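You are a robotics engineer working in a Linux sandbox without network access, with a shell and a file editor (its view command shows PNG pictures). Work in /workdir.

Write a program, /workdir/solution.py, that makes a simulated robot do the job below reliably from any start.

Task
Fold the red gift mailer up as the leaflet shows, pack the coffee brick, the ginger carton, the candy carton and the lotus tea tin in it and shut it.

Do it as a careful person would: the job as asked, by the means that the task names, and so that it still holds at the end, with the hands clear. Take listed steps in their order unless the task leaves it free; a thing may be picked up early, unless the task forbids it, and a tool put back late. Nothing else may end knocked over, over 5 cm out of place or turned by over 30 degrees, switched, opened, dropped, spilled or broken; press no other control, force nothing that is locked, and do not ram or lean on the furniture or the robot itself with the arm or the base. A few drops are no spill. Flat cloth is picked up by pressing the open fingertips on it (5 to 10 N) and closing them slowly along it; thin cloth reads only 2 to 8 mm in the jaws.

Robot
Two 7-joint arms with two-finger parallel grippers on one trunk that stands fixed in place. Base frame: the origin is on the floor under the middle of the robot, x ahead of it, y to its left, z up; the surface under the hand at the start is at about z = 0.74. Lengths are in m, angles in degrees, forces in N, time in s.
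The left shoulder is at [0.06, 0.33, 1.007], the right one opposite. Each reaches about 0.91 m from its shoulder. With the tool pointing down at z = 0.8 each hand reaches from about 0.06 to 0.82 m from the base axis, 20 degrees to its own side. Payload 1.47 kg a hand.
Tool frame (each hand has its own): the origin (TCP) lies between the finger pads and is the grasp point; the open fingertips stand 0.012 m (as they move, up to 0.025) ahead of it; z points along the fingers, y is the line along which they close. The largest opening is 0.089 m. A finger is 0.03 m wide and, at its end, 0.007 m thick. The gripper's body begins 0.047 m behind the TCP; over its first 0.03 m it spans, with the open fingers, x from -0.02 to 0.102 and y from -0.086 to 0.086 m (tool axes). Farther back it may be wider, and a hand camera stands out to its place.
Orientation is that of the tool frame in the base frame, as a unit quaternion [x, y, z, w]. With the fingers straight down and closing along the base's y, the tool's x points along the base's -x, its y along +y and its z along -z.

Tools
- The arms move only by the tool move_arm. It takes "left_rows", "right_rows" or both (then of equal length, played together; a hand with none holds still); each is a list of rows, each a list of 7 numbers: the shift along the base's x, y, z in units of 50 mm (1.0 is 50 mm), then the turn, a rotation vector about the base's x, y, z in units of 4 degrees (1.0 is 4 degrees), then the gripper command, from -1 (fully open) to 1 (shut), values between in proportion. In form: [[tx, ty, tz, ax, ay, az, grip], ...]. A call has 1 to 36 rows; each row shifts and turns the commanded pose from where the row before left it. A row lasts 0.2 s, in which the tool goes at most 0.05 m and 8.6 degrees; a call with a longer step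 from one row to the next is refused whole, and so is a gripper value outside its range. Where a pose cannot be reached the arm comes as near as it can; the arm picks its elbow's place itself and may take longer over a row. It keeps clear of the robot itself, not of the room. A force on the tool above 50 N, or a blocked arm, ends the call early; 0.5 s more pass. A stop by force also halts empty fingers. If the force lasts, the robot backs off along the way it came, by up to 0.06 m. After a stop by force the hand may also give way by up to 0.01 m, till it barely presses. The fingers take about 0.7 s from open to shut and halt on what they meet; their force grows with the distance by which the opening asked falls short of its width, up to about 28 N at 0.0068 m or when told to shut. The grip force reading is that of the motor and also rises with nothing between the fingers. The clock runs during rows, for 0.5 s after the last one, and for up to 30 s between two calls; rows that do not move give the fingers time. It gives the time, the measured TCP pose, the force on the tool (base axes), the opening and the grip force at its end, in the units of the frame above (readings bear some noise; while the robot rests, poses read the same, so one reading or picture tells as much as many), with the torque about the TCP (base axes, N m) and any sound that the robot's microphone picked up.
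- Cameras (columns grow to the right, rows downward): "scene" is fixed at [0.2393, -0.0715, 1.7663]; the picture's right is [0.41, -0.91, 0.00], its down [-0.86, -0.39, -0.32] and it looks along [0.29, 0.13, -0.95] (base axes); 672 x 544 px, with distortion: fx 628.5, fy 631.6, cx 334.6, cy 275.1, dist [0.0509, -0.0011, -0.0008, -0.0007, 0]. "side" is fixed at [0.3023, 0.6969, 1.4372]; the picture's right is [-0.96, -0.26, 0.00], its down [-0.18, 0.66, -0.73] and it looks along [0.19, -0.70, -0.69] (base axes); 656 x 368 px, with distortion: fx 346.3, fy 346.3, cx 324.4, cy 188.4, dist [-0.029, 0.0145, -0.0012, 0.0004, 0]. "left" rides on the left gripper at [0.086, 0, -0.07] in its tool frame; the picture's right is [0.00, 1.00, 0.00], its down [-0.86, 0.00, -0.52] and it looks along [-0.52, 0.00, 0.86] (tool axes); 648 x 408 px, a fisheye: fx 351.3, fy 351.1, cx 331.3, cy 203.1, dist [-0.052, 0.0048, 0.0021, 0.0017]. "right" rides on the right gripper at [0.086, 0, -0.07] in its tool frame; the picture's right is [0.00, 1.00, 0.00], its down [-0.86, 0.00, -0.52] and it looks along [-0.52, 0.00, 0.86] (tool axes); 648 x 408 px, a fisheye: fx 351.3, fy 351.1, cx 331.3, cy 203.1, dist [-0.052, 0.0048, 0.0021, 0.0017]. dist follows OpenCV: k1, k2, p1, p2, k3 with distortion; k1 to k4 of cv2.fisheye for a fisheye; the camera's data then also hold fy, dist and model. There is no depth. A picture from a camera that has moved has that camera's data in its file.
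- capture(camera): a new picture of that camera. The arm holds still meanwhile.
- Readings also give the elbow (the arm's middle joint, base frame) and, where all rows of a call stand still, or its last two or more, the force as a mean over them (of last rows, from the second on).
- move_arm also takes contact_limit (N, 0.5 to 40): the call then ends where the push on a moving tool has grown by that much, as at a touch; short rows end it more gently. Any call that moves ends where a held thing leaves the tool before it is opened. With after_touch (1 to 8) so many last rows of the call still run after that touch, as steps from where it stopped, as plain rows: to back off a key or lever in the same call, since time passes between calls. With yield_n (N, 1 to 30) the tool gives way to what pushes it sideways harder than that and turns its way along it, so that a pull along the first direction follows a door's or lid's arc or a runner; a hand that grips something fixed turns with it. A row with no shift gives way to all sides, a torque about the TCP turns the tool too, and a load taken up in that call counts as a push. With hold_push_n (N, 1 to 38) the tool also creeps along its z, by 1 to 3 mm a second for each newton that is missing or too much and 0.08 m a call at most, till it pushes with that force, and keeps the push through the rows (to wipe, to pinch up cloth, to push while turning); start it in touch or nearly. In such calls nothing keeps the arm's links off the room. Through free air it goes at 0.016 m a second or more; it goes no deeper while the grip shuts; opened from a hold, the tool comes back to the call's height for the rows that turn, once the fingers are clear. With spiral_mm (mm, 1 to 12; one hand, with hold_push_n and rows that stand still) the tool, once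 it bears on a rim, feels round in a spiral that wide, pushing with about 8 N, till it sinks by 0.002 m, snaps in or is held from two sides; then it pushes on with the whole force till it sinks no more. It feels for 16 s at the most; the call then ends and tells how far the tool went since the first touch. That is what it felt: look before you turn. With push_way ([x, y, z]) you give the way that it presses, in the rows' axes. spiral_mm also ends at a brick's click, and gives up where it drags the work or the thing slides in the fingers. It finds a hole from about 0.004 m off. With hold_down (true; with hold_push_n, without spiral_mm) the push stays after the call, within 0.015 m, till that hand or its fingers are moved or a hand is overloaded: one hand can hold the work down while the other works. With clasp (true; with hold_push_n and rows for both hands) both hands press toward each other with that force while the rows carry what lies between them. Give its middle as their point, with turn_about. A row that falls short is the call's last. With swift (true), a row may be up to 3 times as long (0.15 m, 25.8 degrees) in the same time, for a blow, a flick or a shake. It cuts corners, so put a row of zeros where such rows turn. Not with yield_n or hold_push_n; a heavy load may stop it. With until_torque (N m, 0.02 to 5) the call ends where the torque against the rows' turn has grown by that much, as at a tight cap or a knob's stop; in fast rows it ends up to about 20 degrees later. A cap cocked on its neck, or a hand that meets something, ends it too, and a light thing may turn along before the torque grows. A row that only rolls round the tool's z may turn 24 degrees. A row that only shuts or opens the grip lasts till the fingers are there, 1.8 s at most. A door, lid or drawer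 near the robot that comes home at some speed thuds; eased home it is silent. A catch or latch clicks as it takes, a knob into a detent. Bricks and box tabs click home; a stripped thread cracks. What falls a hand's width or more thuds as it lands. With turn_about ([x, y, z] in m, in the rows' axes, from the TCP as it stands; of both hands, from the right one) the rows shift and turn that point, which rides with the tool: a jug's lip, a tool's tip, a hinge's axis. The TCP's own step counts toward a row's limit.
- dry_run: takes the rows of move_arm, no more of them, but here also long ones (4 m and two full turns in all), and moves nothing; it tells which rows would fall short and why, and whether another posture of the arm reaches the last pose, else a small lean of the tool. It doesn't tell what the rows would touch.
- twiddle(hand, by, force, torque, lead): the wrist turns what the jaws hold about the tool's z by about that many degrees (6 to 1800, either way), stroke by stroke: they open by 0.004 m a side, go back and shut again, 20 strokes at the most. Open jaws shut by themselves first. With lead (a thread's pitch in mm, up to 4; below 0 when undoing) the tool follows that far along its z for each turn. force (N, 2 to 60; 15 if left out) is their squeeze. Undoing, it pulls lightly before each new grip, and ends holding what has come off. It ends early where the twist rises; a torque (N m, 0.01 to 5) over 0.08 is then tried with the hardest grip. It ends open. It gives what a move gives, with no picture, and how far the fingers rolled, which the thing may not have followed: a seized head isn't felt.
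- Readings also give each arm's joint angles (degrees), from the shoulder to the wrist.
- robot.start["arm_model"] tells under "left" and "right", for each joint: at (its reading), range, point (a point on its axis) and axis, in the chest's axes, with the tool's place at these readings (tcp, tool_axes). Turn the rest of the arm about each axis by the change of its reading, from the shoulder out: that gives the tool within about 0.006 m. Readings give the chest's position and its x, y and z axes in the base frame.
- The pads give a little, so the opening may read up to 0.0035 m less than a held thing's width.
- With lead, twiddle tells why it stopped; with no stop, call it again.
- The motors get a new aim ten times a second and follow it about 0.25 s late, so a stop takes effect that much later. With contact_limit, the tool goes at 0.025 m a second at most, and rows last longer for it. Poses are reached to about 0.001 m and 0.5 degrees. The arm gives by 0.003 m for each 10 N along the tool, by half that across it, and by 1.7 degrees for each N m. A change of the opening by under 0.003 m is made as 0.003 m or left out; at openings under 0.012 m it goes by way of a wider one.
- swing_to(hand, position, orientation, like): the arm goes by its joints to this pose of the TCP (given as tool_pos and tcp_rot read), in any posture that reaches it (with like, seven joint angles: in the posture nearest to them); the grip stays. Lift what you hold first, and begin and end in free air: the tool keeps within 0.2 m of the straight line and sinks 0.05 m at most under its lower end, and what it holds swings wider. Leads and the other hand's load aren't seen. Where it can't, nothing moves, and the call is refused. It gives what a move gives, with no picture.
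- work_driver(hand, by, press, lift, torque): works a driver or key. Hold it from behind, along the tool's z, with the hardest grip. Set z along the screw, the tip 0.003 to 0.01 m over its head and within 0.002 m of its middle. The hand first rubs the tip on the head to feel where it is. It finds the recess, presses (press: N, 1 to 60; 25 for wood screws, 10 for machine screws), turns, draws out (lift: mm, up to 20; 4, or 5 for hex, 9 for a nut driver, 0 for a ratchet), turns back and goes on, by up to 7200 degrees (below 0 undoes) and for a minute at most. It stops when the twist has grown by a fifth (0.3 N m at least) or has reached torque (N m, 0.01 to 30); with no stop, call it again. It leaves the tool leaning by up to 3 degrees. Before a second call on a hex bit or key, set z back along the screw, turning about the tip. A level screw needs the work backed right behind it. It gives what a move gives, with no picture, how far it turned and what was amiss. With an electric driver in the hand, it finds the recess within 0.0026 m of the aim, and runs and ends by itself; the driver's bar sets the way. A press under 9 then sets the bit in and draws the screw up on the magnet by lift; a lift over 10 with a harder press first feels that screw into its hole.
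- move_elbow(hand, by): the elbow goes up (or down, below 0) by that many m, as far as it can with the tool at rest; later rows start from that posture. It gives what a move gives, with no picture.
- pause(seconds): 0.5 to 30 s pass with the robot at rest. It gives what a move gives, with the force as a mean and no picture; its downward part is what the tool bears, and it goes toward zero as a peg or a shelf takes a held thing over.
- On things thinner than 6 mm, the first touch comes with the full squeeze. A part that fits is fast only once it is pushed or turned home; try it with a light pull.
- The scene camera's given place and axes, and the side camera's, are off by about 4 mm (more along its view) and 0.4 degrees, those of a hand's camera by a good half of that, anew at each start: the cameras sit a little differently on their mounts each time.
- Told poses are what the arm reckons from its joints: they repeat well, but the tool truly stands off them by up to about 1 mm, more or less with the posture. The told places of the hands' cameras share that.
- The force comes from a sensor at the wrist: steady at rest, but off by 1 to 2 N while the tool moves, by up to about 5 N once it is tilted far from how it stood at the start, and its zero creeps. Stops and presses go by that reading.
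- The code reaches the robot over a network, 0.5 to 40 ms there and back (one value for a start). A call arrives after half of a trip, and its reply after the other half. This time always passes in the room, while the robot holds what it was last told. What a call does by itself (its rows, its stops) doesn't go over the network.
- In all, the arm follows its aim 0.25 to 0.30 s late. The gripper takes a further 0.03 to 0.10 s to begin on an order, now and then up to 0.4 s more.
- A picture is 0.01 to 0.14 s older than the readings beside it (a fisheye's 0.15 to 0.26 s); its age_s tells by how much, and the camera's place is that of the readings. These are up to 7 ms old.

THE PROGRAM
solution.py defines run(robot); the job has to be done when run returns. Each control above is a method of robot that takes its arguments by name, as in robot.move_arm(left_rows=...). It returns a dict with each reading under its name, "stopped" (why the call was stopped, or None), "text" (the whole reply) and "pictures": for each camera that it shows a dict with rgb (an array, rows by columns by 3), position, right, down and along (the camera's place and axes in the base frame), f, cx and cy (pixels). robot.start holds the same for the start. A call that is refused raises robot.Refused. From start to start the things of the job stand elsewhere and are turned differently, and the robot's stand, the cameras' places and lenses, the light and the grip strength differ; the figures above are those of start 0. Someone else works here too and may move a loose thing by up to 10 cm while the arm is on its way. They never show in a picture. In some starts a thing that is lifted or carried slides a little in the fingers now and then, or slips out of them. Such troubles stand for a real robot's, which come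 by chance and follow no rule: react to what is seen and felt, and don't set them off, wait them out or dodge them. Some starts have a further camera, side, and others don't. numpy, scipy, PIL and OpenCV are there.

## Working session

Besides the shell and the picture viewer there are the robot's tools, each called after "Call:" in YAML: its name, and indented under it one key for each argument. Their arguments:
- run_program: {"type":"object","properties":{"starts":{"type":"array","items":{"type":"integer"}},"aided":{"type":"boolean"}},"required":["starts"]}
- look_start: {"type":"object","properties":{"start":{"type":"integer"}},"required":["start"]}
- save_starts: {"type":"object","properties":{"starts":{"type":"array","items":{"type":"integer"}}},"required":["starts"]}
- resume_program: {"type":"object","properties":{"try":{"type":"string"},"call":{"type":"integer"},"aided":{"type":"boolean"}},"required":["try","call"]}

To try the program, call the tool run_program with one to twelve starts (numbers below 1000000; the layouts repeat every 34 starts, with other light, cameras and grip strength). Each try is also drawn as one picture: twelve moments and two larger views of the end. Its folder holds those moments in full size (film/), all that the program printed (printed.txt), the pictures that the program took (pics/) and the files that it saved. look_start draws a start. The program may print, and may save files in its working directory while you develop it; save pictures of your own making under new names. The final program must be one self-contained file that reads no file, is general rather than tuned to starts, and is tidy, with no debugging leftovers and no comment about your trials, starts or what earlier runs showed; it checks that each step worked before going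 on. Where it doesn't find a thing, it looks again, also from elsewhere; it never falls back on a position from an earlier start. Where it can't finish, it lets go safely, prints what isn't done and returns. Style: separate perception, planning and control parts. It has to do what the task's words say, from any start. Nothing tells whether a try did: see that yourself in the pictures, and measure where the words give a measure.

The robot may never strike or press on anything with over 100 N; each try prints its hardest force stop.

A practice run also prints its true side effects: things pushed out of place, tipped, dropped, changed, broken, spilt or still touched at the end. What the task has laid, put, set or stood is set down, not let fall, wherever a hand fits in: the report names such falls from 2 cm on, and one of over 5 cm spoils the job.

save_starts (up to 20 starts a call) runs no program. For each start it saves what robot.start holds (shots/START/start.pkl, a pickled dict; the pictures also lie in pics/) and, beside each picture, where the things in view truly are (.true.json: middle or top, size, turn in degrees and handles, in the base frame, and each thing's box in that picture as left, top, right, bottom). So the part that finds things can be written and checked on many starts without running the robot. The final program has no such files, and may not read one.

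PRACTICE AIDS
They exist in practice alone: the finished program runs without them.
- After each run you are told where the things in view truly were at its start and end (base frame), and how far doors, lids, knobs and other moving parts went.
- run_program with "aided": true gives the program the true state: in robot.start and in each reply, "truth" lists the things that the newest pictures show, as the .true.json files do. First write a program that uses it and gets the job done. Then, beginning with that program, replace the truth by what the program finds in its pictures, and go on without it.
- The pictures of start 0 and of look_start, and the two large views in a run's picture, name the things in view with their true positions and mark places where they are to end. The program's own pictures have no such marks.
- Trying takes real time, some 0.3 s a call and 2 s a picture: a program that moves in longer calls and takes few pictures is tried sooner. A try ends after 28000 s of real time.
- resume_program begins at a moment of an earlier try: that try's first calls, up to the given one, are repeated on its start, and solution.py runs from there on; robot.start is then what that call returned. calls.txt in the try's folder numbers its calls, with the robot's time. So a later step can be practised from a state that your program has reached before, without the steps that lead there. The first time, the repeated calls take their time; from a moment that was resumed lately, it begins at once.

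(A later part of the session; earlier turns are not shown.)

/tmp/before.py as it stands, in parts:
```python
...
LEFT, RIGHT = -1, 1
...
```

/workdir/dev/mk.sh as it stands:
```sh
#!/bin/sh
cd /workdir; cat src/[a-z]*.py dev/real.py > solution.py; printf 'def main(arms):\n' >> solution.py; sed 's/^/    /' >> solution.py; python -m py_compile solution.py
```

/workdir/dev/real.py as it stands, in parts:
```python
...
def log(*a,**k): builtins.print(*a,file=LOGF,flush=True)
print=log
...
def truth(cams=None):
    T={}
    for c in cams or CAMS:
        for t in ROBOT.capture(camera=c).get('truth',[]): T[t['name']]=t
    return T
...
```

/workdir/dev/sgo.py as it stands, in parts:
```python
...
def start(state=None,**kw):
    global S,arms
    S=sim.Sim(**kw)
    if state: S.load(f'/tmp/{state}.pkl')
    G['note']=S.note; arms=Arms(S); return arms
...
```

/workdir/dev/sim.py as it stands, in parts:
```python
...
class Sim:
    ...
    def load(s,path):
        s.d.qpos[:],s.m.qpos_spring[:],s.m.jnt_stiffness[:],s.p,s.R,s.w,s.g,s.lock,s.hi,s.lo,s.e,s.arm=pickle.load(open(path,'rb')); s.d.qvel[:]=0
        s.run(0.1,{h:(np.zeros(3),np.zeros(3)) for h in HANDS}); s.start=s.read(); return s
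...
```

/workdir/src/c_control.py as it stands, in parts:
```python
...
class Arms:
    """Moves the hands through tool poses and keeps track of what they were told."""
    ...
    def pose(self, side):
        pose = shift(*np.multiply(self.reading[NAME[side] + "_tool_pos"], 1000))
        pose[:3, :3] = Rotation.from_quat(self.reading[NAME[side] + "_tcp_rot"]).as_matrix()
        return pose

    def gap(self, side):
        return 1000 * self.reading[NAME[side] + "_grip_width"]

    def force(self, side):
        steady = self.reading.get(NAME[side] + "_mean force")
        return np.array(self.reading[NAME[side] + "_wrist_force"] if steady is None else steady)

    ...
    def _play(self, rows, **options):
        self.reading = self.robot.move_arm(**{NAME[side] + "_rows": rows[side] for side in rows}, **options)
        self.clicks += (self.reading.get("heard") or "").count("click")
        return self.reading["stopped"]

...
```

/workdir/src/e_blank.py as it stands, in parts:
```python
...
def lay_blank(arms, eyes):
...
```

```bash
cd /workdir && cat src/f_pack.py; ls runs/093_start169/pics | grep png | head -30 | tr '\n' ' '
```

```text
# ======================================================================================
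# Planning: packing
# ======================================================================================

# Where the goods go on the mailer's floor, in an order that leaves the fingers room.
SLOTS = {
    "coffee brick": (-34.5, -24.5),
    "candy carton": (48.5, -17.5),
    "ginger carton": (38.5, 30.5),
    "lotus tea tin": (-48.0, 29.5),
}


def slot(box, name):
    return box @ shift(*SLOTS[name], CARD)


def in_slot(box, grip, side):
    """The tool pose that holds one of the goods in its slot."""
    direction = 180 + 90 * side if grip.name == "candy carton" else 0
    return slot(box, grip.name) @ turn(Z, direction - grip.direction) @ grip.pose


def shift_mailer(arms, eyes, goal, side):
    """Look at the tray, take it by a side wall and slide it to a place."""
    watch = before(eyes.mailer.box, side)
    arms.go(side, halfway(arms.aim[side], watch, side))
    arms.stand({side: watch})
    take_side(arms, eyes.find_mailer(eyes.look(side, scene=True), {"lid": 4}).box, side)
    draw_mailer(arms, eyes, goal, side)
    arms.go(side, before(goal, side))
    note("shifted", ["side", "scene"]); inbox()


def make_room(arms, eyes, name):
    """Draw the tray away from one of the goods if that lies against it; tells whether it did."""
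    if not 0 < eyes.mailer.distance(eyes.goods[name]) < FINGER_ROOM:
        return False
    away = -FINGER_ROOM * unit(eyes.mailer.way_to(eyes.goods[name]))
    shift_mailer(arms, eyes, eyes.mailer.box @ shift(*away), RIGHT if away[0] > 0 else LEFT)
    return True


def look_inside(arms, eyes, name, side):
    """Look into the mailer; tells whether one of the goods lies in its slot."""
    stand = eyes.mailer.box @ tool((side * 100, -20, 175), leaning(side * 35), -side * X)
    arms.go(side, (halfway(arms.aim[side], stand, side), 0), stand, settle=1)
    views = eyes.look(side)
    note("put " + name, [NAME[side]]); inbox()
    return eyes.sees_packed(name, views)


def put_in(arms, eyes, grip, side):
    """Carry a gripped thing round the lid and set it in its slot; tells whether it lies there."""
    name, box, start = grip.name, eyes.mailer.box, arms.aim[side]
    x, y, z = apply(inverse(box), start[:3, 3])
    outside = moved_to(start, apply(box, (side * max(side * x, 290), min(y, 120), z)))
    gate = at_gate(box, moved_to(in_slot(box, grip, side), start[:3, 3]), side)
    height = carrying_height(eyes, name, start, outside, gate)
    way = [raised(pose, height) for pose in (start, outside, halfway(outside, gate, side), gate)]
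    gate = raised(gate, max(height, OVER_GOODS))
    if not carry(arms, eyes, grip, side, *way, gate):
        return False
    slide = slide_in_hand(eyes.look(side), name, arms.pose(side), inverse(grip.pose))
    inhand(grip, side)
    box = eyes.find_mailer(eyes.look(-side, scene=True), {"lid": 4}).box
    goal = shift(*-slide * unit(in_slot(box, grip, side)[:3, 0] * (1, 1, 0))) @ in_slot(box, grip, side)
    above = raised(goal, OVER_WALL - CARD)
    if not carry(arms, eyes, grip, side, raised(gate, above[2, 3] - gate[2, 3]), above, raised(goal, 30)):
        return False
    set_down(arms, grip, side, goal, grip.width + 6)
    eyes.goods[name] = slot(box, name)
    return look_inside(arms, eyes, name, side)


def try_packing(arms, eyes, name, side):
    """Take one of the goods and put it in, or else bring it where it can be taken; tells whether it is in the mailer."""
    gate = eyes.mailer.box @ tool((side * 300, -60, 160), -Z, side * -0.5 * X - Y)
    arms.go(side, halfway(arms.aim[side], gate, side))
    arms.stand({side: gate})
    if eyes.mailer.distance(eyes.goods[name]) > 0:
        grip = take(arms, eyes, packing_grips(name), side)
        if grip is None:
            require(make_room(arms, eyes, name) or park(arms, eyes, name, ground_needed(TRAY, TRAY)),
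                    f"no grip fits the {name}")
            return False
        if put_in(arms, eyes, grip, side):
            return True
    recover(arms, eyes, name, side)
    return eyes.mailer.distance(eyes.goods[name]) == 0


def pack(arms, eyes, name):
    for _ in range(6):
        side = side_of(eyes.goods[name])
        packed = try_packing(arms, eyes, name, side)
        above, watch = raised(arms.aim[side], 40), before(eyes.mailer.box, side)
        arms.go(side, above, halfway(above, watch, side), watch)
        if packed:
            return
    raise Trouble(f"the {name} could not be packed")
000_left.png 000_right.png 000_scene.png 000_side.png 012_left.png 013_right.png 014_scene.png 016_left.png 017_right.png 020_left.png 021_right.png 023_left.png 045_left.png 046_right.png 047_scene.png 049_left.png 050_right.png 053_left.png 054_right.png 056_left.png 070_right.png 088_left.png 089_right.png 090_scene.png 100_left.png 101_right.png 102_scene.png 112_left.png 113_right.png 114_scene.png 
```

```bash
cd /workdir && cat src/d_goods.py; cat dev/real.py | head -150; cat dev/mont.py
```

```text
# ======================================================================================
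# Planning: moving the goods
# ======================================================================================

SHOULDER = {side: np.array([60.0, -side * 330.0, 1007.0]) for side in SIDES}
GRIP_HEIGHT = 12.0
ABOVE_FLOOR, ABOVE_FLAT, ABOVE_WALL = 8.0, 30.0, 65.0
HOVER, OVER_TABLE, OVER_GOODS, OVER_WALL = 75.0, 12.0, 42.0, 75.0
FINGER_ROOM = 55.0
LEAFLET_LEAN = 0.35


def side_of(place):
    return LEFT if place[1, 3] > 0 else RIGHT


def stretch(pose, side):
    """The distance from the shoulder to the wrist."""
    return np.linalg.norm(apply(pose, (0, 0, -247)) - SHOULDER[side])


def hand_points(pose, gap):
    """Points on the outside of a hand: fingers, linkage, camera and body."""
    tip = finger_reach(gap)
    blocks = ((-15, 15, gap / 2, gap / 2 + 13, tip - 38, tip), (-14, 14, 0, gap / 2 + 45, -72, tip - 50),
              (70, 103, 0, 16, -97, -63), (-55, 45, 0, 45, -220, -80))
    return apply(pose, [(x, side * y, z) for x0, x1, y0, y1, z0, z1 in blocks
                        for x in np.linspace(x0, x1, 3) for y in (y0, y1) for z in (z0, z1) for side in SIDES])


def distance_to(points, place, size):
    """How far the nearest of the points is from a block that stands at a place."""
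    local = np.abs(apply(inverse(place), points) - (0, 0, size[2] / 2)) - np.divide(size, 2)
    return np.linalg.norm(np.maximum(local, 0), axis=-1).min()


def leaflet_clearance(table, points):
    return np.min(table.from_leaflet(points) + LEAFLET_LEAN * (points[:, 2] - TABLE))


class Grip:
    """A way to hold one of the goods: the closing direction and the hand's lean in the thing's own frame."""

    def __init__(self, name, direction, lean, height=GRIP_HEIGHT, play=24):
        self.name, self.direction, self.lean, self.play, self.failures = name, direction, lean, play, 0
        self.width = GOODS[name][1 if direction % 180 else 0]
        self.opening = min(FULL_GAP, self.width + play)
        self.pose = turn(Z, direction) @ tool((0, 0, height + max(0, lean - 20) / 8), leaning(0, lean), -Y, self.width)

    def is_held(self, arms, side):
        return arms.holds(side, self.width - 1)

    def margin(self, eyes, place, side):
        """The room that the hand has to spare at a place, below 0 if it can't go there."""
        pose = place @ self.pose
        if self.failures > 1 or not -10 <= bearing(pose, side) < 230:
            return -np.inf
        points = hand_points(pose, self.opening)
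        rooms = [distance_to(points, eyes.goods[name], GOODS[name]) - 4 for name in eyes.goods if name != self.name]
        rooms += [eyes.mailer.clearance(points) - 2, leaflet_clearance(eyes.table, points) - 15]
        return min(*rooms, 700 - stretch(pose, side), 15)


def directions_for(name):
    return range(0, 360, 30 if name == "lotus tea tin" else 90)


def any_grips(name):
    return [Grip(name, direction, lean) for direction in directions_for(name) for lean in (0, -12, 12, -25, 25, 40)]


def packing_grips(name):
    if name == "candy carton":
        return [Grip(name, direction, 0) for direction in (90, 270)]
    return [Grip(name, direction, -12) for direction in range(0, 360, 30 if name == "lotus tea tin" else 180)]


def probing_grips(name, directions, height):
    """Grips in which the fingertips stay above a height all the way shut."""
    def spare(direction, lean):
        return finger_reach(18) - finger_reach(Grip(name, direction, lean).width) + abs(lean) / 4

    return [Grip(name, direction, lean, height + spare(direction, lean), play)
            for direction in directions for lean in (0, -12, 12) for play in (36, 24, 12)]


def best_grip(eyes, grips, side):
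    """The grip with most room, narrow and upright if possible; None if none fits."""
    place = eyes.goods[grips[0].name]
    margins = {grip: grip.margin(eyes, place, side) for grip in grips}
    return max((grip for grip in grips if margins[grip] >= 0), default=None,
               key=lambda grip: margins[grip] + grip.play - 0.2 * (grip.width + abs(grip.lean))
               - 0.02 * abs(bearing(place @ grip.pose, side) - 60))


def halfway(start, goal, side):
    """The pose midway between two others, with the wrist turning the way that its joint allows."""
    twist = turn(Z, -side * (bearing(goal, side) - bearing(start, side)) / 2)
    return blend(moved_to(twist @ start, start[:3, 3]), moved_to(inverse(twist) @ goal, goal[:3, 3]), 0.5)


def take(arms, eyes, grips, side):
    """Look at one of the goods from above and grip it; None if none of these grips fits."""
    name = grips[0].name
    for _ in range(8):
        grip = best_grip(eyes, grips, side)
        if grip is None:
            return None
        hover = raised(eyes.goods[name] @ grip.pose, HOVER)
        arms.go(side, (halfway(arms.aim[side], hover, side), grip.opening), hover, settle=1)
        views = eyes.look(side)
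        if not (eyes.confirm_goods(name, views) or eyes.find_goods(name, views, eyes.goods[name])):
            print(f"The {name} is not where it was.")
            arms.go(side, raised(hover, 170))
            recover(arms, eyes, name, side)
            continue
        place = min((eyes.goods[name] @ turn(Z, angle) for angle in (0, 180)),
                    key=lambda place: apart(place @ grip.pose, hover))
        eyes.goods[name], pose = place, place @ grip.pose
        if apart(raised(pose, HOVER), hover) > 25 or grip.margin(eyes, place, side) < -3:
            continue
        arms.go(side, (raised(pose, 24), grip.opening), pace=25, settle=1)
        if not arms.feel({side: pose}, 4):
            arms.grip({side: grip.width - 6})
            note("gripped " + name, [NAME[side]])
            if grip.is_held(arms, side):
                return grip
            arms.grip({side: grip.opening})
        grip.failures += 1
        arms.go(side, raised(pose, HOVER))
    raise Trouble(f"the {name} could not be gripped")


def seek_goods(arms, eyes, name, side):
    """Look for one of the goods from above where it last was, then from all over the table."""
    last = eyes.goods.get(name)
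    stands = [] if last is None else [(side, min(last[0, 3], 620), last[1, 3], last)]
    for hand, x, y, near in stands + [(hand, x, -hand * 380, None) for hand in (side, -side) for x in (400, 600)]:
        views = []
        for ahead, direction in ((-40, -X), (0, hand * Y - X), (0, hand * Y)):
            stand = tool((x + ahead, y, TABLE + 260), -Z, direction, FULL_GAP)
            arms.go(hand, (halfway(arms.aim[hand], stand, hand), FULL_GAP), stand, settle=1)
            views += eyes.look(hand)
            if eyes.find_goods(name, views, near):
                return
    raise Trouble(f"the {name} was not found")


def carrying_height(eyes, name, *poses):
    """How high one of the goods has to be carried along a way to clear what lies on it."""
    corners = [(*pose[:2, 3], TABLE) for pose in poses]
    way = np.concatenate([np.linspace(start, end, 30) for start, end in zip(corners, corners[1:])])
    crosses = any(distance_to(way, place, GOODS[other]) < 62 for other, place in eyes.goods.items() if other != name)
    return OVER_WALL if eyes.mailer.distance(poses[0]) < FINGER_ROOM else OVER_GOODS if crosses else OVER_TABLE


def at_gate(box, pose, side):
    """A pose shifted level to the place beside the tray from which the way in is clear of the lid."""
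    return moved_to(pose, apply(box, (side * 270, -50, pose[2, 3] - TABLE)))


def carry(arms, eyes, grip, side, *path):
    """Take one of the goods along a path; tells whether it stayed in the fingers."""
    with suppress(Slipped):
        arms.go(side, *path, pace=30, settle=1, carrying=True)
        if grip.is_held(arms, side):
            return True
    print(f"The {grip.name} slipped out of the fingers.")
    eyes.goods[grip.name] = on_table(*arms.aim[side][:2, 3], 0)
    arms.grip({side: grip.width + 6})
    arms.go(side, raised(arms.aim[side], 90))
    return False


def set_down(arms, grip, side, pose, opening):
    """Lower a held thing until it stands and let go of it; where it catches on the way, try a little to each side."""
    def lower(goal):
        arms.feel({side: raised(goal, -ABOVE_WALL)}, 3)
        log("set down at", apply(inverse(pose), arms.pose(side)[:3, 3]), arms.force(side))
        return arms.pose(side)[2, 3] - goal[2, 3] if grip.is_held(arms, side) else 0.0

    height = lower(pose)
    for aside in (-4 * Y, 4 * X, -4 * X, 4 * Y, 0 * X):
        if height < 11:
            break
        arms.go(side, raised(arms.aim[side], 8), raised(shift(*aside) @ pose, height + 8), pace=8, settle=1)
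        height = lower(shift(*aside) @ pose)
    require(height < 30, f"there is no room to set the {grip.name} down")
    arms.grip({side: opening})
    arms.go(side, raised(arms.aim[side], 28), pace=15)
    arms.go(side, raised(pose, HOVER + 15))


def free_spots(eyes, name, side, taken):
    """Places for one of the goods that are clear of the taken ground and the other things, the handiest first."""
    good = (ndimage.distance_transform_edt(~taken) * CELL > 58) & (eyes.table.inland > 50) & (eyes.table.room > 80)
    good &= np.linalg.norm((GRID - SHOULDER[side])[..., :2], axis=2) < 660
    good &= (GRID[..., 0] > 300) & (side * GRID[..., 1] < 0)
    for other, place in eyes.goods.items():
        good &= (np.linalg.norm(GRID - place[:3, 3], axis=2) > 115) | (other == name)
    spots = GRID[good]
    effort = np.linalg.norm(spots - eyes.goods[name][:3, 3], axis=1)
    effort += 0.5 * np.linalg.norm(spots - (480, -side * 300, TABLE), axis=1)
    return spots[np.argsort(effort)]


def put_aside(arms, eyes, grip, side, taken):
    """Carry a gripped thing to free ground and set it down as it will lie in the mailer; tells whether it got there."""
    name, start = grip.name, eyes.goods[grip.name]
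    yaws = [90 - grip.direction] if name == "lotus tea tin" else [-90, 90]
    places = (on_table(*spot[:2], yaw) for spot in free_spots(eyes, name, side, taken) for yaw in yaws + [yaws[0] + 180])
    goal = next((place for place in places if grip.margin(eyes, place, side) > 8
                 and any(later.margin(eyes, place, side) > 8 for later in packing_grips(name))), start)
    height = carrying_height(eyes, name, start, goal)
    here, there = raised(start @ grip.pose, height), raised(goal @ grip.pose, height)
    out = [here, at_gate(eyes.mailer.box, here, side)] if height == OVER_WALL else [here]
    if not carry(arms, eyes, grip, side, *out, halfway(out[-1], there, side), there, raised(goal @ grip.pose, 8)):
        return False
    set_down(arms, grip, side, goal @ grip.pose, grip.opening)
    eyes.goods[name] = goal
    return True


def park(arms, eyes, name, taken):
    """Move one of the goods off the taken ground; tells whether a grip fitted."""
    side = side_of(eyes.goods[name])
    grip = take(arms, eyes, any_grips(name), side)
    if grip and not put_aside(arms, eyes, grip, side, taken):
        recover(arms, eyes, name, side)
    return grip is not None


def spot_heap(arms, eyes, name, side):
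    """Look straight down on a thing that may lie any way up; None if it isn't near its last place."""
    heap = eyes.goods[name]
    for aside in (50, -46):
        if heap is not None:
            stand = tool((min(heap[0, 3], 660), heap[1, 3] + side * aside, TABLE + 260), -Z, side * Y, FULL_GAP)
            arms.go(side, (halfway(arms.aim[side], stand, side), FULL_GAP), stand, settle=1)
            heap = search_heap(*eyes.look(side), name, heap, eyes.table)
    return heap


def take_heap(arms, eyes, name, side, height):
    """Shut the fingers at a height over the place of one of the goods; the grip, if the thing reaches up there."""
    for directions in ((90, 270), [direction for direction in directions_for(name) if direction % 180 != 90]):
        grip = best_grip(eyes, probing_grips(name, directions, height), side)
        log("   heap grip", height, grip and (grip.direction, grip.lean, grip.play))
        if grip is None:
            continue
        pose = eyes.goods[name] @ grip.pose
        high = raised(pose, 190 - height)
        arms.go(side, (halfway(arms.aim[side], high, side), grip.opening), high, raised(pose, HOVER), settle=1)
        blocked = arms.feel({side: pose}, 4)
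        if not blocked:
            arms.grip({side: 0})
            note("probed " + name, [NAME[side]])
            if arms.gap(side) > 12:
                grip.width = arms.gap(side) + 1
                return grip
        arms.go(side, high)
        if not blocked:
            break
    return None


def tip_over(arms, place, grip, side):
    """Lay a thing that stands on its edge flat, with a rising push of one pad."""
    _, height, thickness = GOODS[grip.name]

    def pad(x, z):
        return place @ turn(Z, grip.direction) @ tool((x, 0, z), -Z, -Y, 80, (0, -40)), 80

    back = thickness / 2
    arms.go(side, pad(back + 8, height + 20), pad(back + 8, height - 18), settle=1)
    arms.go(side, pad(back, height - 16), pad(back - 8, height - 9), pad(-back - 6, height - 4), pace=4, settle=3)
    arms.go(side, pad(-back, height + 60))


def probing_heights(mailer, name, place):
    """At which heights to feel for one of the goods that may be lying badly, the highest first."""
    if mailer.distance(place) > 0:
        return [ABOVE_WALL if mailer.distance(place) < FINGER_ROOM else ABOVE_FLAT]
    astray = np.linalg.norm((place - slot(mailer.box, name))[:2, 3]) > 5
    return [ABOVE_WALL, ABOVE_FLAT + CARD] + ([ABOVE_FLOOR] if astray else [])


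def recover(arms, eyes, name, side):
    """Find one of the goods that slipped or was moved and lay it flat on the table; in the tray it may have to stay."""
    probed = None
    for _ in range(7):
        heap = spot_heap(arms, eyes, name, side)
        if heap is None:
            seek_goods(arms, eyes, name, side)
            side = side_of(eyes.goods[name])
            continue
        eyes.goods[name] = heap
        if probed is not None and np.linalg.norm((heap - probed)[:3, 3]) < 5:
            return
        grips = (take_heap(arms, eyes, name, side, height) for height in probing_heights(eyes.mailer, name, heap))
        grip, probed = next(filter(None, grips), None), None
        if grip:
            on_edge = grip.width < GOODS[name][2] + 8
            if put_aside(arms, eyes, grip, side, ground_needed(eyes.mailer.box, eyes.mailer.box)) and on_edge:
                tip_over(arms, eyes.goods[name], grip, side)
        elif eyes.mailer.distance(heap) == 0:
            probed = heap
        elif not make_room(arms, eyes, name):
            return seek_goods(arms, eyes, name, side)


import builtins,pickle
LOGF=open('log.txt','w')
def log(*a,**k): builtins.print(*a,file=LOGF,flush=True)
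print=log
def keep(tag):
    pickle.dump(dict(mounts=eyes.mounts,box=eyes.mailer.box,angles=eyes.mailer.angles,goods=eyes.goods,table=vars(eyes.table),asked=ARMS.asked,aim=ARMS.aim),open(tag+'.pkl','wb')); print('KEPT',tag,ARMS.reading['time'])
def restore(path):
    d=pickle.load(open('/workdir/runs/'+path+'.pkl','rb')); eyes.mounts=d['mounts']; eyes.mailer=Mailer(d['box'],d['angles']); eyes.goods=d['goods']; eyes.table=Table.__new__(Table); vars(eyes.table).update(d['table']); ARMS.asked=d['asked']; ARMS.aim=d['aim']
np.set_printoptions(precision=1,suppress=True,linewidth=200)
SH={'front wall':'F','back wall':'B','lid':'L','tuck flap':'T','right outer wall':'Ro','right wall top':'Rt','right inner wall':'Ri','left outer wall':'Lo','left wall top':'Lt','left inner wall':'Li','right front ear':'rf','left front ear':'lf','right back ear':'rb','left back ear':'lb','right lid wing':'rw','left lid wing':'lw'}
CAMS=['side']; INBOX=False
def truth(cams=None):
    T={}
    for c in cams or CAMS:
        for t in ROBOT.capture(camera=c).get('truth',[]): T[t['name']]=t
    return T
def note(tag,cams=None):
    T=truth(['side','scene','left','right'] if INBOX else cams); LAST.update(T); m=T.get('red gift mailer'); r=ARMS.reading
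    print(f'[{tag}] t',r['time'],(m['centre'],m['yaw'],m['tilt']) if m else None,' '.join(f"{v}={T['red gift mailer '+k]['now']:.0f}" for k,v in SH.items() if 'red gift mailer '+k in T and abs(T['red gift mailer '+k]['now'])>1.5))
    INBOX and inbox()
    print('    ',' | '.join(f"{NAME[s][0]} F{ARMS.force(s)} w{ARMS.gap(s):.1f} "+' '.join('%.0f'%a for a in r[NAME[s]+'_joint angles']) for s in SIDES))
    return T
def tb():
    for c in('scene','side','left','right'):
        t=truth([c]).get('red gift mailer')
        if t: return on_table(t['centre'][0]*1e3,t['centre'][1]*1e3,t['yaw'])
def tg(name):
    for c in('scene','side','left','right'):
        t=truth([c]).get(name)
        if t: return on_table(t['centre'][0]*1e3,t['centre'][1]*1e3,t['yaw'])
LAST={}
def inhand(grip,side):
    t=LAST.get(grip.name)
    if t:
        e=ARMS.pose(side)@inverse(grip.pose); c=apply(inverse(e),np.array(t['centre'])*1e3)-(0,0,GOODS[grip.name][2]/2)
        print('   inhand',grip.name,c,'yaw %.0f'%wrap(t['yaw']-yaw_of(e),180),'tilt',t['tilt'])
def inbox():
    m=LAST.get('red gift mailer')
    if m:
        b=on_table(m['centre'][0]*1e3,m['centre'][1]*1e3,m['yaw'])
        print('   inbox',' | '.join('%s %s %.0f/%s'%(n[:3],apply(inverse(b),np.array(LAST[n]['centre'])*1e3),wrap(LAST[n]['yaw']-m['yaw'],180),LAST[n]['tilt']) for n in GOODS if n in LAST and np.hypot(*apply(inverse(b),np.array(LAST[n]['centre'])*1e3)[:2])<150))
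KEY={'front':'front wall','back':'back wall','lid':'lid','tuck':'tuck flap'}
def tname(p): return 'red gift mailer '+(KEY[p] if p in KEY else NAME[p[1]]+' '+{'outer':'outer wall','inner':'inner wall','strip':'wall top','wing':'lid wing'}.get(p[0],p[0]))
def report(tag,what,fit,extra=()):
    if isinstance(what,Mailer):
        t=LAST.get('red gift mailer'); f=figures_of(what.box)
        e=np.array([f[0]-t['centre'][0]*1e3,f[1]-t['centre'][1]*1e3,wrap(f[2]-t['yaw'])]) if t else None
        ang=' '.join('%s=%.0f(%s)'%(SH[tname(p)[16:]],what.angles[p],'%.0f'%LAST[tname(p)]['now'] if tname(p) in LAST else '?') for p in dict(extra))
        print('   see',tag,f,'err',e,ang,'n',fit.support,'%.2f'%fit.share)
    else:
        t=LAST.get(tag); f=np.array([*what[:2,3],yaw_of(what)])
        e=np.array([f[0]-t['centre'][0]*1e3,f[1]-t['centre'][1]*1e3,0 if 'tin' in tag else wrap(f[2]-t['yaw'],180)]) if t else None
        print('   see',tag,f,'err',e,'n',fit.support,'%.2f'%fit.share,'like %.2f'%extra)
KEYS=[]
class Spy:
    def __init__(s,r): s.r=r; s.start=r.start; s.Refused=r.Refused
    def __getattr__(s,k):
        f=getattr(s.r,k)
        def g(**kw):
            r=f(**kw); t=r.get('text','')
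            LAST.update({t['name']:t for t in r.get('truth') or []}) if k=='capture' else LAST.clear()
            if k!='capture':
                odd=[l for l in t.split('\n') if l and not l.startswith(('time','left_','right_','chest','truth','truly')) and 'joints allow' not in l]
                if odd and 'heard' in t and not KEYS: KEYS.append(1); print('KEYS',[(k,v) for k,v in r.items() if 'heard' in k or 'sound' in k])
                if odd: print('   >>',r.get('time'),' / '.join(odd)[:330])
            return r
        return g
_ca=Arms._check_arrival
def _check(self,sides,settled=False):
    for s in sides:
        d=self.pose(s)[:3,3]-self.aim[s][:3,3]; f=np.linalg.norm(self.force(s))
        if np.linalg.norm(d)>2+0.6*f: print('   miss',NAME[s],self.reading['time'],d,'F %.1f'%f,[l for l in self.reading['text'].split('\n') if 'allow' in l or 'short' in l])
    _ca(self,sides,settled)
Arms._check_arrival=_check
def run(robot):
    global ROBOT,ARMS,eyes
    ROBOT=Spy(robot); ARMS=Arms(ROBOT); eyes=Eyes(ROBOT,ARMS)
    try: main(ARMS)
    except Trouble as e: print('TROUBLE',e); builtins.print('TROUBLE',e); note('trouble')
    finally:
        if RECORD: dump()
REC=[]
_look=Eyes.look
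def _rec(self,*sides,scene=False):
    V=_look(self,*sides,scene=scene)
    if RECORD:
        for v in V: REC.append(dict(cam=v.camera,pic=v.lens,hands={s:self.arms.pose(s) for s in SIDES},gaps={s:self.arms.gap(s) for s in SIDES},truth=dict(LAST),t=self.arms.reading['time']))
    return V
Eyes.look=_rec; RECORD=True
def dump(name='survey.pkl'):
    import pickle; pickle.dump(REC,open(name,'wb'))
def wall(tag,side):
    T=truth(['side','scene','left','right']); n='red gift mailer '+NAME[side]; m=T.get('red gift mailer')
    try: o,t,i=(T[n+k]['now'] for k in(' outer wall',' wall top',' inner wall'))
    except KeyError: print(tag,'?'); return
    x=SIDE_X+59.1*cos(o)+6.8*cos(o+t)+60*cos(o+t+i); z=MID+59.1*sin(o)+6.8*sin(o+t)+60*sin(o+t+i)
    print('<%s> %.1f %.1f %.1f tab x %.1f z %.1f'%(tag,o,t,i,x,z),' '.join('%s=%.1f'%(SH[k],T['red gift mailer '+k]['now']) for k in ('front wall','back wall',NAME[side]+' front ear',NAME[side]+' back ear') if 'red gift mailer '+k in T),m and (m['centre'],m['tilt']),'F',ARMS.force(side),'w %.1f'%ARMS.gap(side),'tip',apply(inverse(eyes.mailer.box)@ARMS.pose(side),(0,0,finger_reach(ARMS.gap(side)))),'clicks',ARMS.clicks)

def job(first=0,last=99):
    for i,(name,step) in list(enumerate(STEPS.items()))[first:last]:
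        if not carry_out(ARMS,eyes,step):
            log('NOT DONE',name); builtins.print('NOT DONE',name); return
        keep('s%d'%(i+1))
    builtins.print('done')
import sys,glob,cv2,numpy as np,os
run,a,b,out=sys.argv[1],int(sys.argv[2]),int(sys.argv[3]),sys.argv[4]
fs=[f for f in sorted(glob.glob(f'runs/{run}/pics/*.png')) if a<=int(os.path.basename(f).split('_')[0])<=b]
if len(sys.argv)>5: fs=[f for f in fs if any(k in os.path.basename(f) for k in sys.argv[5].split(','))]
ims=[]
for f in fs[:16]:
    im=cv2.resize(cv2.imread(f),(324,204)); cv2.putText(im,os.path.basename(f)[:-4],(2,14),0,0.45,(255,255,0),1); ims.append(im)
while len(ims)%4: ims.append(np.zeros_like(ims[0]))
cv2.imwrite(out,np.vstack([np.hstack(ims[i:i+4]) for i in range(0,len(ims),4)]))
```

```bash
cd /workdir && python dev/mont.py 093_start169 0 56 view/m169.png; python - <<'EOF'
import json
for f in ('023_left','056_left'):
    j=json.load(open(f'/workdir/runs/093_start169/pics/{f}.json')); print(f,{k:j[k] for k in j if k in('position','along','down','time')})
EOF
```

```text
023_left {'position': [0.3775, 0.2512, 0.9197], 'down': [0.8537, 0.0336, 0.5195], 'along': [0.5192, 0.0186, -0.8545]}
056_left {'position': [0.3713, 0.2132, 0.9205], 'down': [0.4697, 0.7165, 0.5158], 'along': [0.2843, 0.4302, -0.8567]}
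```

View /workdir/view/m169.png

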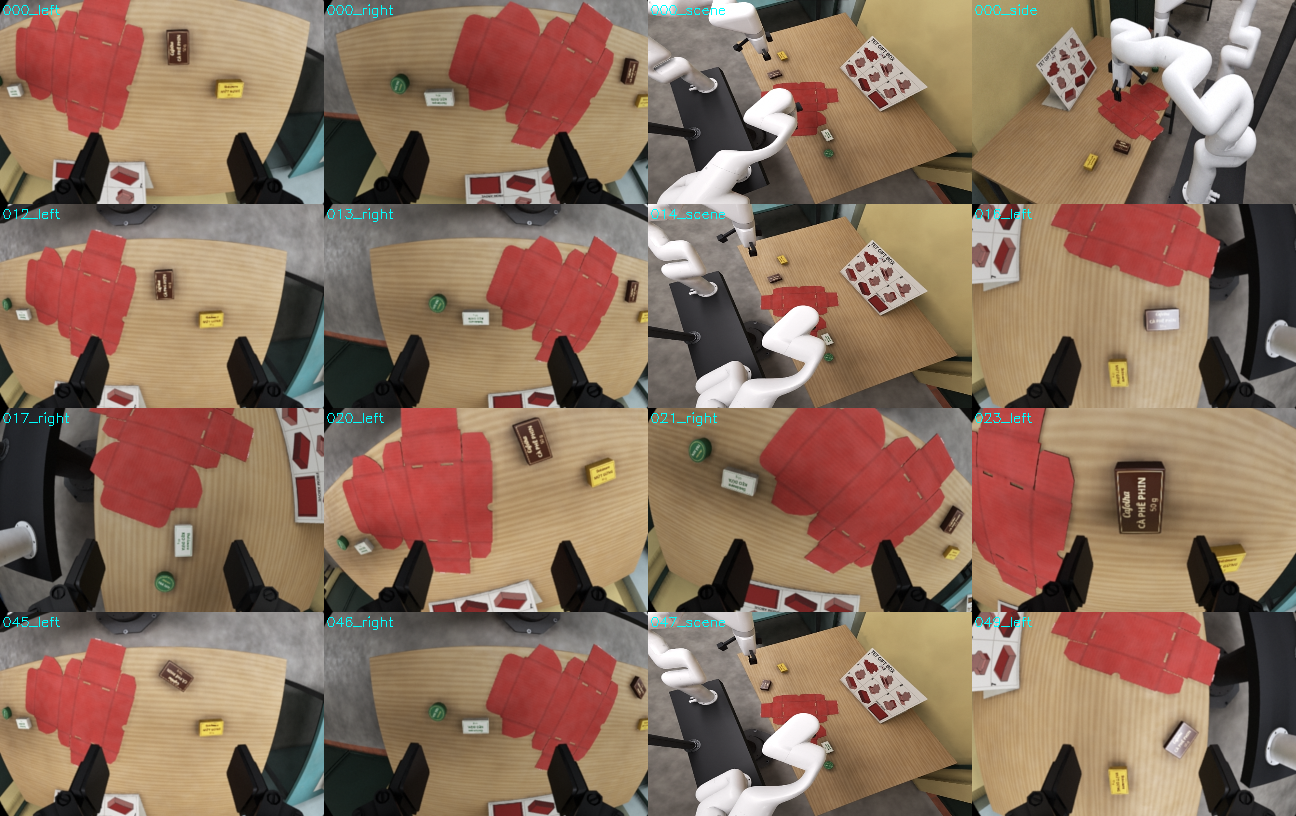

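```bash
cd /workdir && sh dev/mk.sh <<'EOF'
builtins.print(ROBOT.start['text'][:1500])
for c in ('left','side','scene'):
    t=truth([c]).get('coffee brick'); builtins.print(c,t)
EOF
```

```text
(no output)
```

Call:
resume_program:
  try: "093_start169"
  call: 23
  aided: true

```text
start 169: the program ran to its end; ended at 34 s after 3 calls; force stops 1, the hardest at 93 N; side effects: none; picture: runs/094_start169/film.png
truly, at the start (base frame, m): red gift mailer middle [0.534, 0.026, 0.741], turned 160.0 degrees; coffee brick middle [0.464, 0.255, 0.753], turned -177.0 degrees; red gift mailer inside top [0.532, 0.022, 0.743], turned 160.0 degrees; ginger carton middle [0.567, 0.392, 0.752], turned 93.0 degrees; candy carton middle [0.563, -0.299, 0.751], turned -89.0 degrees; lotus tea tin middle [0.52, -0.408, 0.753], turned -31.0 degrees; red gift mailer lid middle [0.473, -0.142, 0.741], turned to -0.0 degrees (shut 90.0, open 0.0); red gift mailer tuck flap middle [0.444, -0.222, 0.741], turned to -0.0 degrees (shut 90.0, open 0.0); red gift mailer right lid wing middle [0.366, -0.105, 0.741], turned to 0.0 degrees (shut 90.0, open 0.0); red gift mailer right front ear middle [0.445, 0.152, 0.741], turned to -0.0 degrees (shut 90.0, open 0.0); red gift mailer back wall middle [0.503, -0.059, 0.741], turned to -0.0 degrees (shut 90.0, open 0.0); red gift mailer left lid wing middle [0.58, -0.182, 0.741], turned to 0.0 degrees (shut 90.0, open 0.0); red gift mailer right back ear middle [0.384, -0.015, 0.741], turned to 0.0 degrees (shut 90.0, open 0.0); red gift mailer front wall middle [0.564, 0.11, 0.741], turned to 0.0 degrees (shut 90.0, open 0.0); red gift mailer right outer wall middle [0.409, 0.071, 0.741], turned to -0.0 degrees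 (shut 90.0, open 0.0); red gift mailer right wall top middle [0.378, 0.082, 0.741], turned to -0.0 degrees (shut 90.0, open 0.0)
truly, at the end (base frame, m): red gift mailer middle [0.534, 0.026, 0.741], turned 160.0 degrees; coffee brick middle [0.419, 0.286, 0.753], turned -124.0 degrees; red gift mailer inside top [0.532, 0.022, 0.743], turned 160.0 degrees; ginger carton middle [0.567, 0.392, 0.752], turned 93.0 degrees; candy carton middle [0.563, -0.299, 0.751], turned -89.0 degrees; lotus tea tin middle [0.52, -0.408, 0.753], turned -31.0 degrees; red gift mailer right front ear middle [0.445, 0.152, 0.741], turned to -0.0 degrees (shut 90.0, open 0.0); red gift mailer right inner wall middle [0.347, 0.093, 0.741], turned to -0.0 degrees (shut 90.0, open 0.0); red gift mailer right wall top middle [0.378, 0.082, 0.741], turned to -0.0 degrees (shut 90.0, open 0.0); red gift mailer right outer wall middle [0.409, 0.071, 0.741], turned to -0.0 degrees (shut 90.0, open 0.0); red gift mailer front wall middle [0.564, 0.11, 0.741], turned to 0.0 degrees (shut 90.0, open 0.0); red gift mailer lid middle [0.473, -0.142, 0.741], turned to -0.0 degrees (shut 90.0, open 0.0); red gift mailer tuck flap middle [0.444, -0.222, 0.741], turned to -0.0 degrees (shut 90.0, open 0.0); red gift mailer left lid wing middle [0.58, -0.182, 0.741], turned to 0.0 degrees (shut 90.0, open 0.0); red gift mailer back wall middle [0.503, -0.059, 0.741], turned to -0.0 degrees (shut 90.0, open 0.0); red gift mailer right lid wing middle [0.366, -0.105, 0.741], turned to 0.0 degrees (shut 90.0, open 0.0)
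truly, parts that move: red gift mailer lid turns from 90 (shut) to 0 (open) degrees: -0 at the start, -0 to -0 on the way, -0 at the end; red gift mailer tuck flap turns from 90 (shut) to 0 (open) degrees: -0 at the start, -0 to -0 on the way, -0 at the end; red gift mailer right lid wing turns from 90 (shut) to 0 (open) degrees: 0 at the start, 0 to 0 on the way, 0 at the end; red gift mailer right front ear turns from 90 (shut) to 0 (open) degrees: -0 at the start, -0 to -0 on the way, -0 at the end; red gift mailer back wall turns from 90 (shut) to 0 (open) degrees: -0 at the start, -0 to -0 on the way, -0 at the end; red gift mailer left lid wing turns from 90 (shut) to 0 (open) degrees: 0 at the start, 0 to 0 on the way, 0 at the end; red gift mailer right back ear turns from 90 (shut) to 0 (open) degrees: 0 at the start, 0 to 0 on the way, 0 at the end; red gift mailer front wall turns from 90 (shut) to 0 (open) degrees: 0 at the start, 0 to 0 on the way, 0 at the end
time: 33.9
left_tool_pos: [0.4182, 0.2861, 0.7875]
left_tcp_rot: [-0.471, 0.882, 0.002, -0.002]
left_wrist_force: [0.4, 0.4, 0.1]
left_torque: [-0.05, 0.05, 0.0]
left_grip_width: 0.0488
left_finger_force: 0.0
left_joint angles: [-83.3, 31.5, 85.7, 147.4, -50.5, 42.7, -80.2]
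left_elbow: [0.13, 0.479, 1.2551]
right_tool_pos: [0.4796, -0.1703, 0.9922]
right_tcp_rot: [-0.175, 0.985, 0.0, -0.001]
right_wrist_force: [0.5, -0.6, 0.2]
right_torque: [0.07, 0.08, 0.0]
right_grip_width: 0.0889
right_finger_force: 0.1
right_joint angles: [-65.1, 42.0, 105.5, 115.1, -40.7, 81.3, -147.4]
right_elbow: [0.184, -0.477, 1.234]
left joints allow a turn about the tool's z of: [110.0, -290.0]
chest position: [0.0, -0.0, 1.007]
chest axes: [[1.0, 0.0, 0.0001], [0.0, 1.0, 0.0001], [-0.0001, -0.0001, 1.0]]
stops so far: 1, the hardest at 93 N
stopped in row 10 (left hand): the force on the tool passed its limit at 93 N (the readings are from after the stop); the commanded pose is now the measured one
left {'name': 'coffee brick', 'centre': [0.419, 0.286, 0.753], 'size': [0.078, 0.048, 0.026], 'yaw': -124.0, 'tilt': 0, 'foot_top_z': [0.74, 0.766]}
side {'name': 'coffee brick', 'centre': [0.419, 0.286, 0.753], 'size': [0.078, 0.048, 0.026], 'yaw': -124.0, 'tilt': 0, 'foot_top_z': [0.74, 0.766]}
scene {'name': 'coffee brick', 'centre': [0.419, 0.286, 0.753], 'size': [0.078, 0.048, 0.026], 'yaw': -124.0, 'tilt': 0, 'foot_top_z': [0.74, 0.766]}
```

```bash
cd /workdir && sh dev/mk.sh <<'EOF'
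global note
note=lambda *a,**k:None
_p=Arms._play
def play(self,rows,**o):
    s=_p(self,rows,**o)
    log('PLAY',self.reading['time'],{k:np.round(v,3).tolist() for k,v in rows.items()} if self.reading['time']>29 else '',o,s,self.pose(LEFT)[:3,3],self.force(LEFT),self.gap(LEFT))
    if self.reading['time']>33.5: raise SystemExit
    return s
Arms._play=play
try: lay_blank(arms,eyes)
except SystemExit: pass
log(eyes.goods)
EOF
```

```text
(no output)
```

Call:
run_program:
  starts: [169]
  aided: true

```text
start 169: the program ran to its end; ended at 35 s after 23 calls; force stops 0; side effects: tet coffee is still touched; picture: runs/095_start169/film.png
truly, at the start (base frame, m): red gift mailer middle [0.534, 0.026, 0.741], turned 160.0 degrees; coffee brick middle [0.464, 0.255, 0.753], turned -177.0 degrees; red gift mailer inside top [0.532, 0.022, 0.743], turned 160.0 degrees; ginger carton middle [0.567, 0.392, 0.752], turned 93.0 degrees; candy carton middle [0.563, -0.299, 0.751], turned -89.0 degrees; lotus tea tin middle [0.52, -0.408, 0.753], turned -31.0 degrees; red gift mailer lid middle [0.473, -0.142, 0.741], turned to -0.0 degrees (shut 90.0, open 0.0); red gift mailer tuck flap middle [0.444, -0.222, 0.741], turned to -0.0 degrees (shut 90.0, open 0.0); red gift mailer right lid wing middle [0.366, -0.105, 0.741], turned to 0.0 degrees (shut 90.0, open 0.0); red gift mailer right front ear middle [0.445, 0.152, 0.741], turned to -0.0 degrees (shut 90.0, open 0.0); red gift mailer back wall middle [0.503, -0.059, 0.741], turned to -0.0 degrees (shut 90.0, open 0.0); red gift mailer left lid wing middle [0.58, -0.182, 0.741], turned to 0.0 degrees (shut 90.0, open 0.0); red gift mailer right back ear middle [0.384, -0.015, 0.741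], turned to 0.0 degrees (shut 90.0, open 0.0); red gift mailer front wall middle [0.564, 0.11, 0.741], turned to 0.0 degrees (shut 90.0, open 0.0); red gift mailer right outer wall middle [0.409, 0.071, 0.741], turned to -0.0 degrees (shut 90.0, open 0.0); red gift mailer right wall top middle [0.378, 0.082, 0.741], turned to -0.0 degrees (shut 90.0, open 0.0)
truly, at the end (base frame, m): red gift mailer middle [0.534, 0.026, 0.741], turned 160.0 degrees; coffee brick middle [0.395, 0.38, 0.761], turned -90.0 degrees; red gift mailer inside top [0.532, 0.022, 0.743], turned 160.0 degrees; ginger carton middle [0.567, 0.392, 0.752], turned 93.0 degrees; candy carton middle [0.563, -0.299, 0.751], turned -89.0 degrees; lotus tea tin middle [0.52, -0.408, 0.753], turned -31.0 degrees; red gift mailer right front ear middle [0.445, 0.152, 0.741], turned to -0.0 degrees (shut 90.0, open 0.0); red gift mailer lid middle [0.473, -0.142, 0.741], turned to -0.0 degrees (shut 90.0, open 0.0); red gift mailer tuck flap middle [0.444, -0.222, 0.741], turned to -0.0 degrees (shut 90.0, open 0.0); red gift mailer left lid wing middle [0.58, -0.182, 0.741], turned to 0.0 degrees (shut 90.0, open 0.0); red gift mailer back wall middle [0.503, -0.059, 0.741], turned to -0.0 degrees (shut 90.0, open 0.0); red gift mailer right lid wing middle [0.366, -0.105, 0.741], turned to 0.0 degrees (shut 90.0, open 0.0); red gift mailer right inner wall middle [0.347, 0.093, 0.741], turned to -0.0 degrees (shut 90.0, open 0.0); red gift mailer left back ear middle [0.623, -0.101, 0.741], turned to 0.0 degrees (shut 90.0, open 0.0); red gift mailer right wall top middle [0.378, 0.082, 0.741], turned to -0.0 degrees (shut 90.0, open 0.0); red gift mailer right back ear middle [0.384, -0.015, 0.741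], turned to 0.0 degrees (shut 90.0, open 0.0)
truly, parts that move: red gift mailer lid turns from 90 (shut) to 0 (open) degrees: -0 at the start, -0 to -0 on the way, -0 at the end; red gift mailer tuck flap turns from 90 (shut) to 0 (open) degrees: -0 at the start, -0 to -0 on the way, -0 at the end; red gift mailer right lid wing turns from 90 (shut) to 0 (open) degrees: 0 at the start, 0 to 0 on the way, 0 at the end; red gift mailer right front ear turns from 90 (shut) to 0 (open) degrees: -0 at the start, -0 to -0 on the way, -0 at the end; red gift mailer back wall turns from 90 (shut) to 0 (open) degrees: -0 at the start, -0 to -0 on the way, -0 at the end; red gift mailer left lid wing turns from 90 (shut) to 0 (open) degrees: 0 at the start, 0 to 0 on the way, 0 at the end; red gift mailer right back ear turns from 90 (shut) to 0 (open) degrees: 0 at the start, 0 to 0 on the way, 0 at the end; red gift mailer front wall turns from 90 (shut) to 0 (open) degrees: 0 at the start, 0 to 0 on the way, 0 at the end
```

```bash
cd /workdir && tail -30 runs/095_start169/log.txt | cut -c1-1300
```

```text
PLAY 13.3  {} None [ 422.   260.1 1121.7] [ 0.2 -0.1 -0.1] 88.9
PLAY 14.1  {} None [ 422.2  260.4 1121.7] [0.1 0.  0. ] 88.9
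PLAY 19.4  {} None [ 520.2  245.7 1050.5] [-0.1  0.3  0.1] 88.9
PLAY 23.1  {} None [479.5 170.1 992.1] [0.1 0.2 0. ] 88.9
   see blank [534.6  25.7 160.1] err [ 0.6 -0.3  0.1]  n 1169 0.99
   see coffee brick [464.  254.5   2.7] err [ 0.  -0.5 -0.3] n 225 0.86 like 0.97
   see ginger carton [569.1 393.2 -86.5] err [2.1 1.2 0.5] n 181 0.87 like 1.00
   see candy carton [ 563.  -298.   -88.7] err [0.  1.  0.3] n 217 0.84 like 1.00
   see lotus tea tin [ 521.3 -407.1    0. ] err [1.3 0.9 0. ] n 197 0.83 like 1.00
goal [480.   0.]
PLAY 26.2  {} None [463.5 255.1 849.8] [ 0.   0.1 -0.1] 71.9
   see coffee brick [464.7 254.6   2.7] err [ 0.7 -0.4 -0.3] n 38 0.88 like 0.92
PLAY 27.6  {} None [464.5 254.6 799.2] [-0.1  0.2 -0.1] 71.9
PLAY 29.4 {-1: [[0.0, -0.0, -0.08, 0.0, -0.002, -0.001, -0.622], [0.0, -0.0, -0.08, 0.0, -0.002, -0.001, -0.622], [0.0, -0.0, -0.08, 0.0, -0.002, -0.001, -0.622], [0.0, -0.0, -0.08, 0.0, -0.002, -0.001, -0.622], [0.0, -0.0, -0.08, 0.0, -0.002, -0.001, -0.622], [0.0, -0.0, -0.08, 0.0, -0.002, -0.001, -0.622]]} {'contact_limit': 4} None [464.5 254.5 775.5] [0.  0.1 0.1] 71.9
PLAY 31.1 {-1: [[0.0, 0.0, 0.0, 0.0, 0.0, 0.0, 0.054], [0.0, 0.0, 0.0, 0.0, 0.0, 0.0, 0.054]]} {} None [464.4 254.5 775.6] [0.1 0.2 0.2] 48.0
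PLAY 34.7 {-1: [[0.0, 0.0, 0.24, 0.0, 0.0, 0.0, 0.054], [-0.116, 0.209, 0.0, 0.0, 0.0, 1.819, 0.054], [-0.116, 0.209, 0.0, 0.0, 0.0, 1.819, 0.054], [-0.116, 0.209, 0.0, 0.0, 0.0, 1.819, 0.054], [-0.116, 0.209, 0.0, 0.0, 0.0, 1.819, 0.054], [-0.116, 0.209, 0.0, 0.0, 0.0, 1.819, 0.054], [-0.116, 0.209, 0.0, 0.0, 0.0, 1.819, 0.054], [-0.116, 0.209, 0.0, 0.0, 0.0, 1.819, 0.054], [-0.116, 0.209, 0.0, 0.0, 0.0, 1.819, 0.054], [-0.116, 0.209, 0.0, 0.0, 0.0, 1.819, 0.054], [-0.116, 0.209, 0.0, 0.0, 0.0, 1.819, 0.054], [-0.116, 0.209, 0.0, 0.0, 0.0, 1.819, 0.054], [-0.116, 0.209, 0.0, 0.0, 0.0, 1.819, 0.054], [0.0, 0.0, -0.08, 0.0, 0.0, 0.0, 0.054], [0.0, 0.0, 0.0, 0.0, 0.0, 0.0, 0.054]]} {} None [395.  380.3 783.4] [ 0.   0.2 -0.3] 48.0
{'coffee brick': array([[  1. ,  -0. ,   0. , 464.7],
       [  0. ,   1. ,   0. , 254.6],
       [  0. ,   0. ,   1. , 740. ],
       [  0. ,   0. ,   0. ,   1. ]]), 'ginger carton': array([[  0.1,   1. ,   0. , 569.1],
       [ -1. ,   0.1,   0. , 393.2],
       [  0. ,   0. ,   1. , 740. ],
       [  0. ,   0. ,   0. ,   1. ]]), 'candy carton': array([[   0.,    1.,    0.,  563.],
       [  -1.,    0.,    0., -298.],
       [   0.,    0.,    1.,  740.],
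       [   0.,    0.,    0.,    1.]]), 'lotus tea tin': array([[   1. ,   -0. ,    0. ,  521.3],
       [   0. ,    1. ,    0. , -407.1],
       [   0. ,    0. ,    1. ,  740. ],
       [   0. ,    0. ,    0. ,    1. ]])}
```

```bash
cd /workdir && grep -l "passed its limit" runs/*/printed.txt runs/*/log.txt 2>/dev/null | tr '\n' ' '; echo; grep -h "passed its limit" runs/0[6-9]*/printed.txt runs/0[6-9]*/log.txt | cut -c1-160 | head -20; sh dev/mk.sh <<'EOF'
g=0.054
def show():
    r=arms.reading; t=truth(['left']).get('coffee brick')
    log(r['time'],arms.pose(LEFT)[:3,3],arms.force(LEFT),'gap %.1f'%arms.gap(LEFT),r['left_finger_force'],t and (t['centre'],t['yaw'],t['tilt']),r['stopped'])
step=[-0.116, 0.209, 0.0, 0.0, 0.0, 1.819, g]
show()
arms._play({LEFT:[[0,0,0.24,0,0,0,g]]+[step]*5}); show()
for i in range(7):
    arms._play({LEFT:[step]}); show()
EOF
```

```text
runs/003_start0/printed.txt runs/023_start0/printed.txt runs/024_start0/printed.txt runs/053_start21/printed.txt runs/059_start17/printed.txt runs/087_start61/printed.txt runs/093_start169/printed.txt runs/094_start169/printed.txt runs/059_start17/log.txt runs/065_start60/log.txt runs/065_start62/log.txt runs/066_start62/log.txt runs/087_start61/log.txt 
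TROUBLE a move was stopped: stopped in row 2 (right hand): the force on the tool passed its limit at 55 N (the readings are from after the stop); the commanded 
Trouble: a move was stopped: stopped in row 10 (left hand): the force on the tool passed its limit at 93 N (the readings are from after the stop); the commanded
stopped in row 10 (left hand): the force on the tool passed its limit at 93 N (the readings are from after the stop); the commanded pose is now the measured one
   >> 501.4 stops so far: 1, the hardest at 63 N / stopped in row 8 (left hand): the force on the tool passed its limit at 63 N (the readings are from after the
Trouble: a move was stopped: stopped in row 8 (left hand): the force on the tool passed its limit at 63 N (the readings are from after the stop); the commanded 
   >> 537.5 stops so far: 1, the hardest at 67 N / stopped in row 8 (right hand): the force on the tool passed its limit at 67 N (the readings are from after th
Trouble: a move was stopped: stopped in row 8 (right hand): the force on the tool passed its limit at 67 N (the readings are from after the stop); the commanded
   >> 515.0 stops so far: 1, the hardest at 59 N / stopped in row 8 (right hand): the force on the tool passed its limit at 59 N (the readings are from after th
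Trouble: a move was stopped: stopped in row 8 (right hand): the force on the tool passed its limit at 59 N (the readings are from after the stop); the commanded
   >> 536.8 stops so far: 1, the hardest at 55 N / stopped in row 2 (right hand): the force on the tool passed its limit at 55 N (the readings are from after th
TROUBLE a move was stopped: stopped in row 2 (right hand): the force on the tool passed its limit at 55 N (the readings are from after the stop); the commanded 
```

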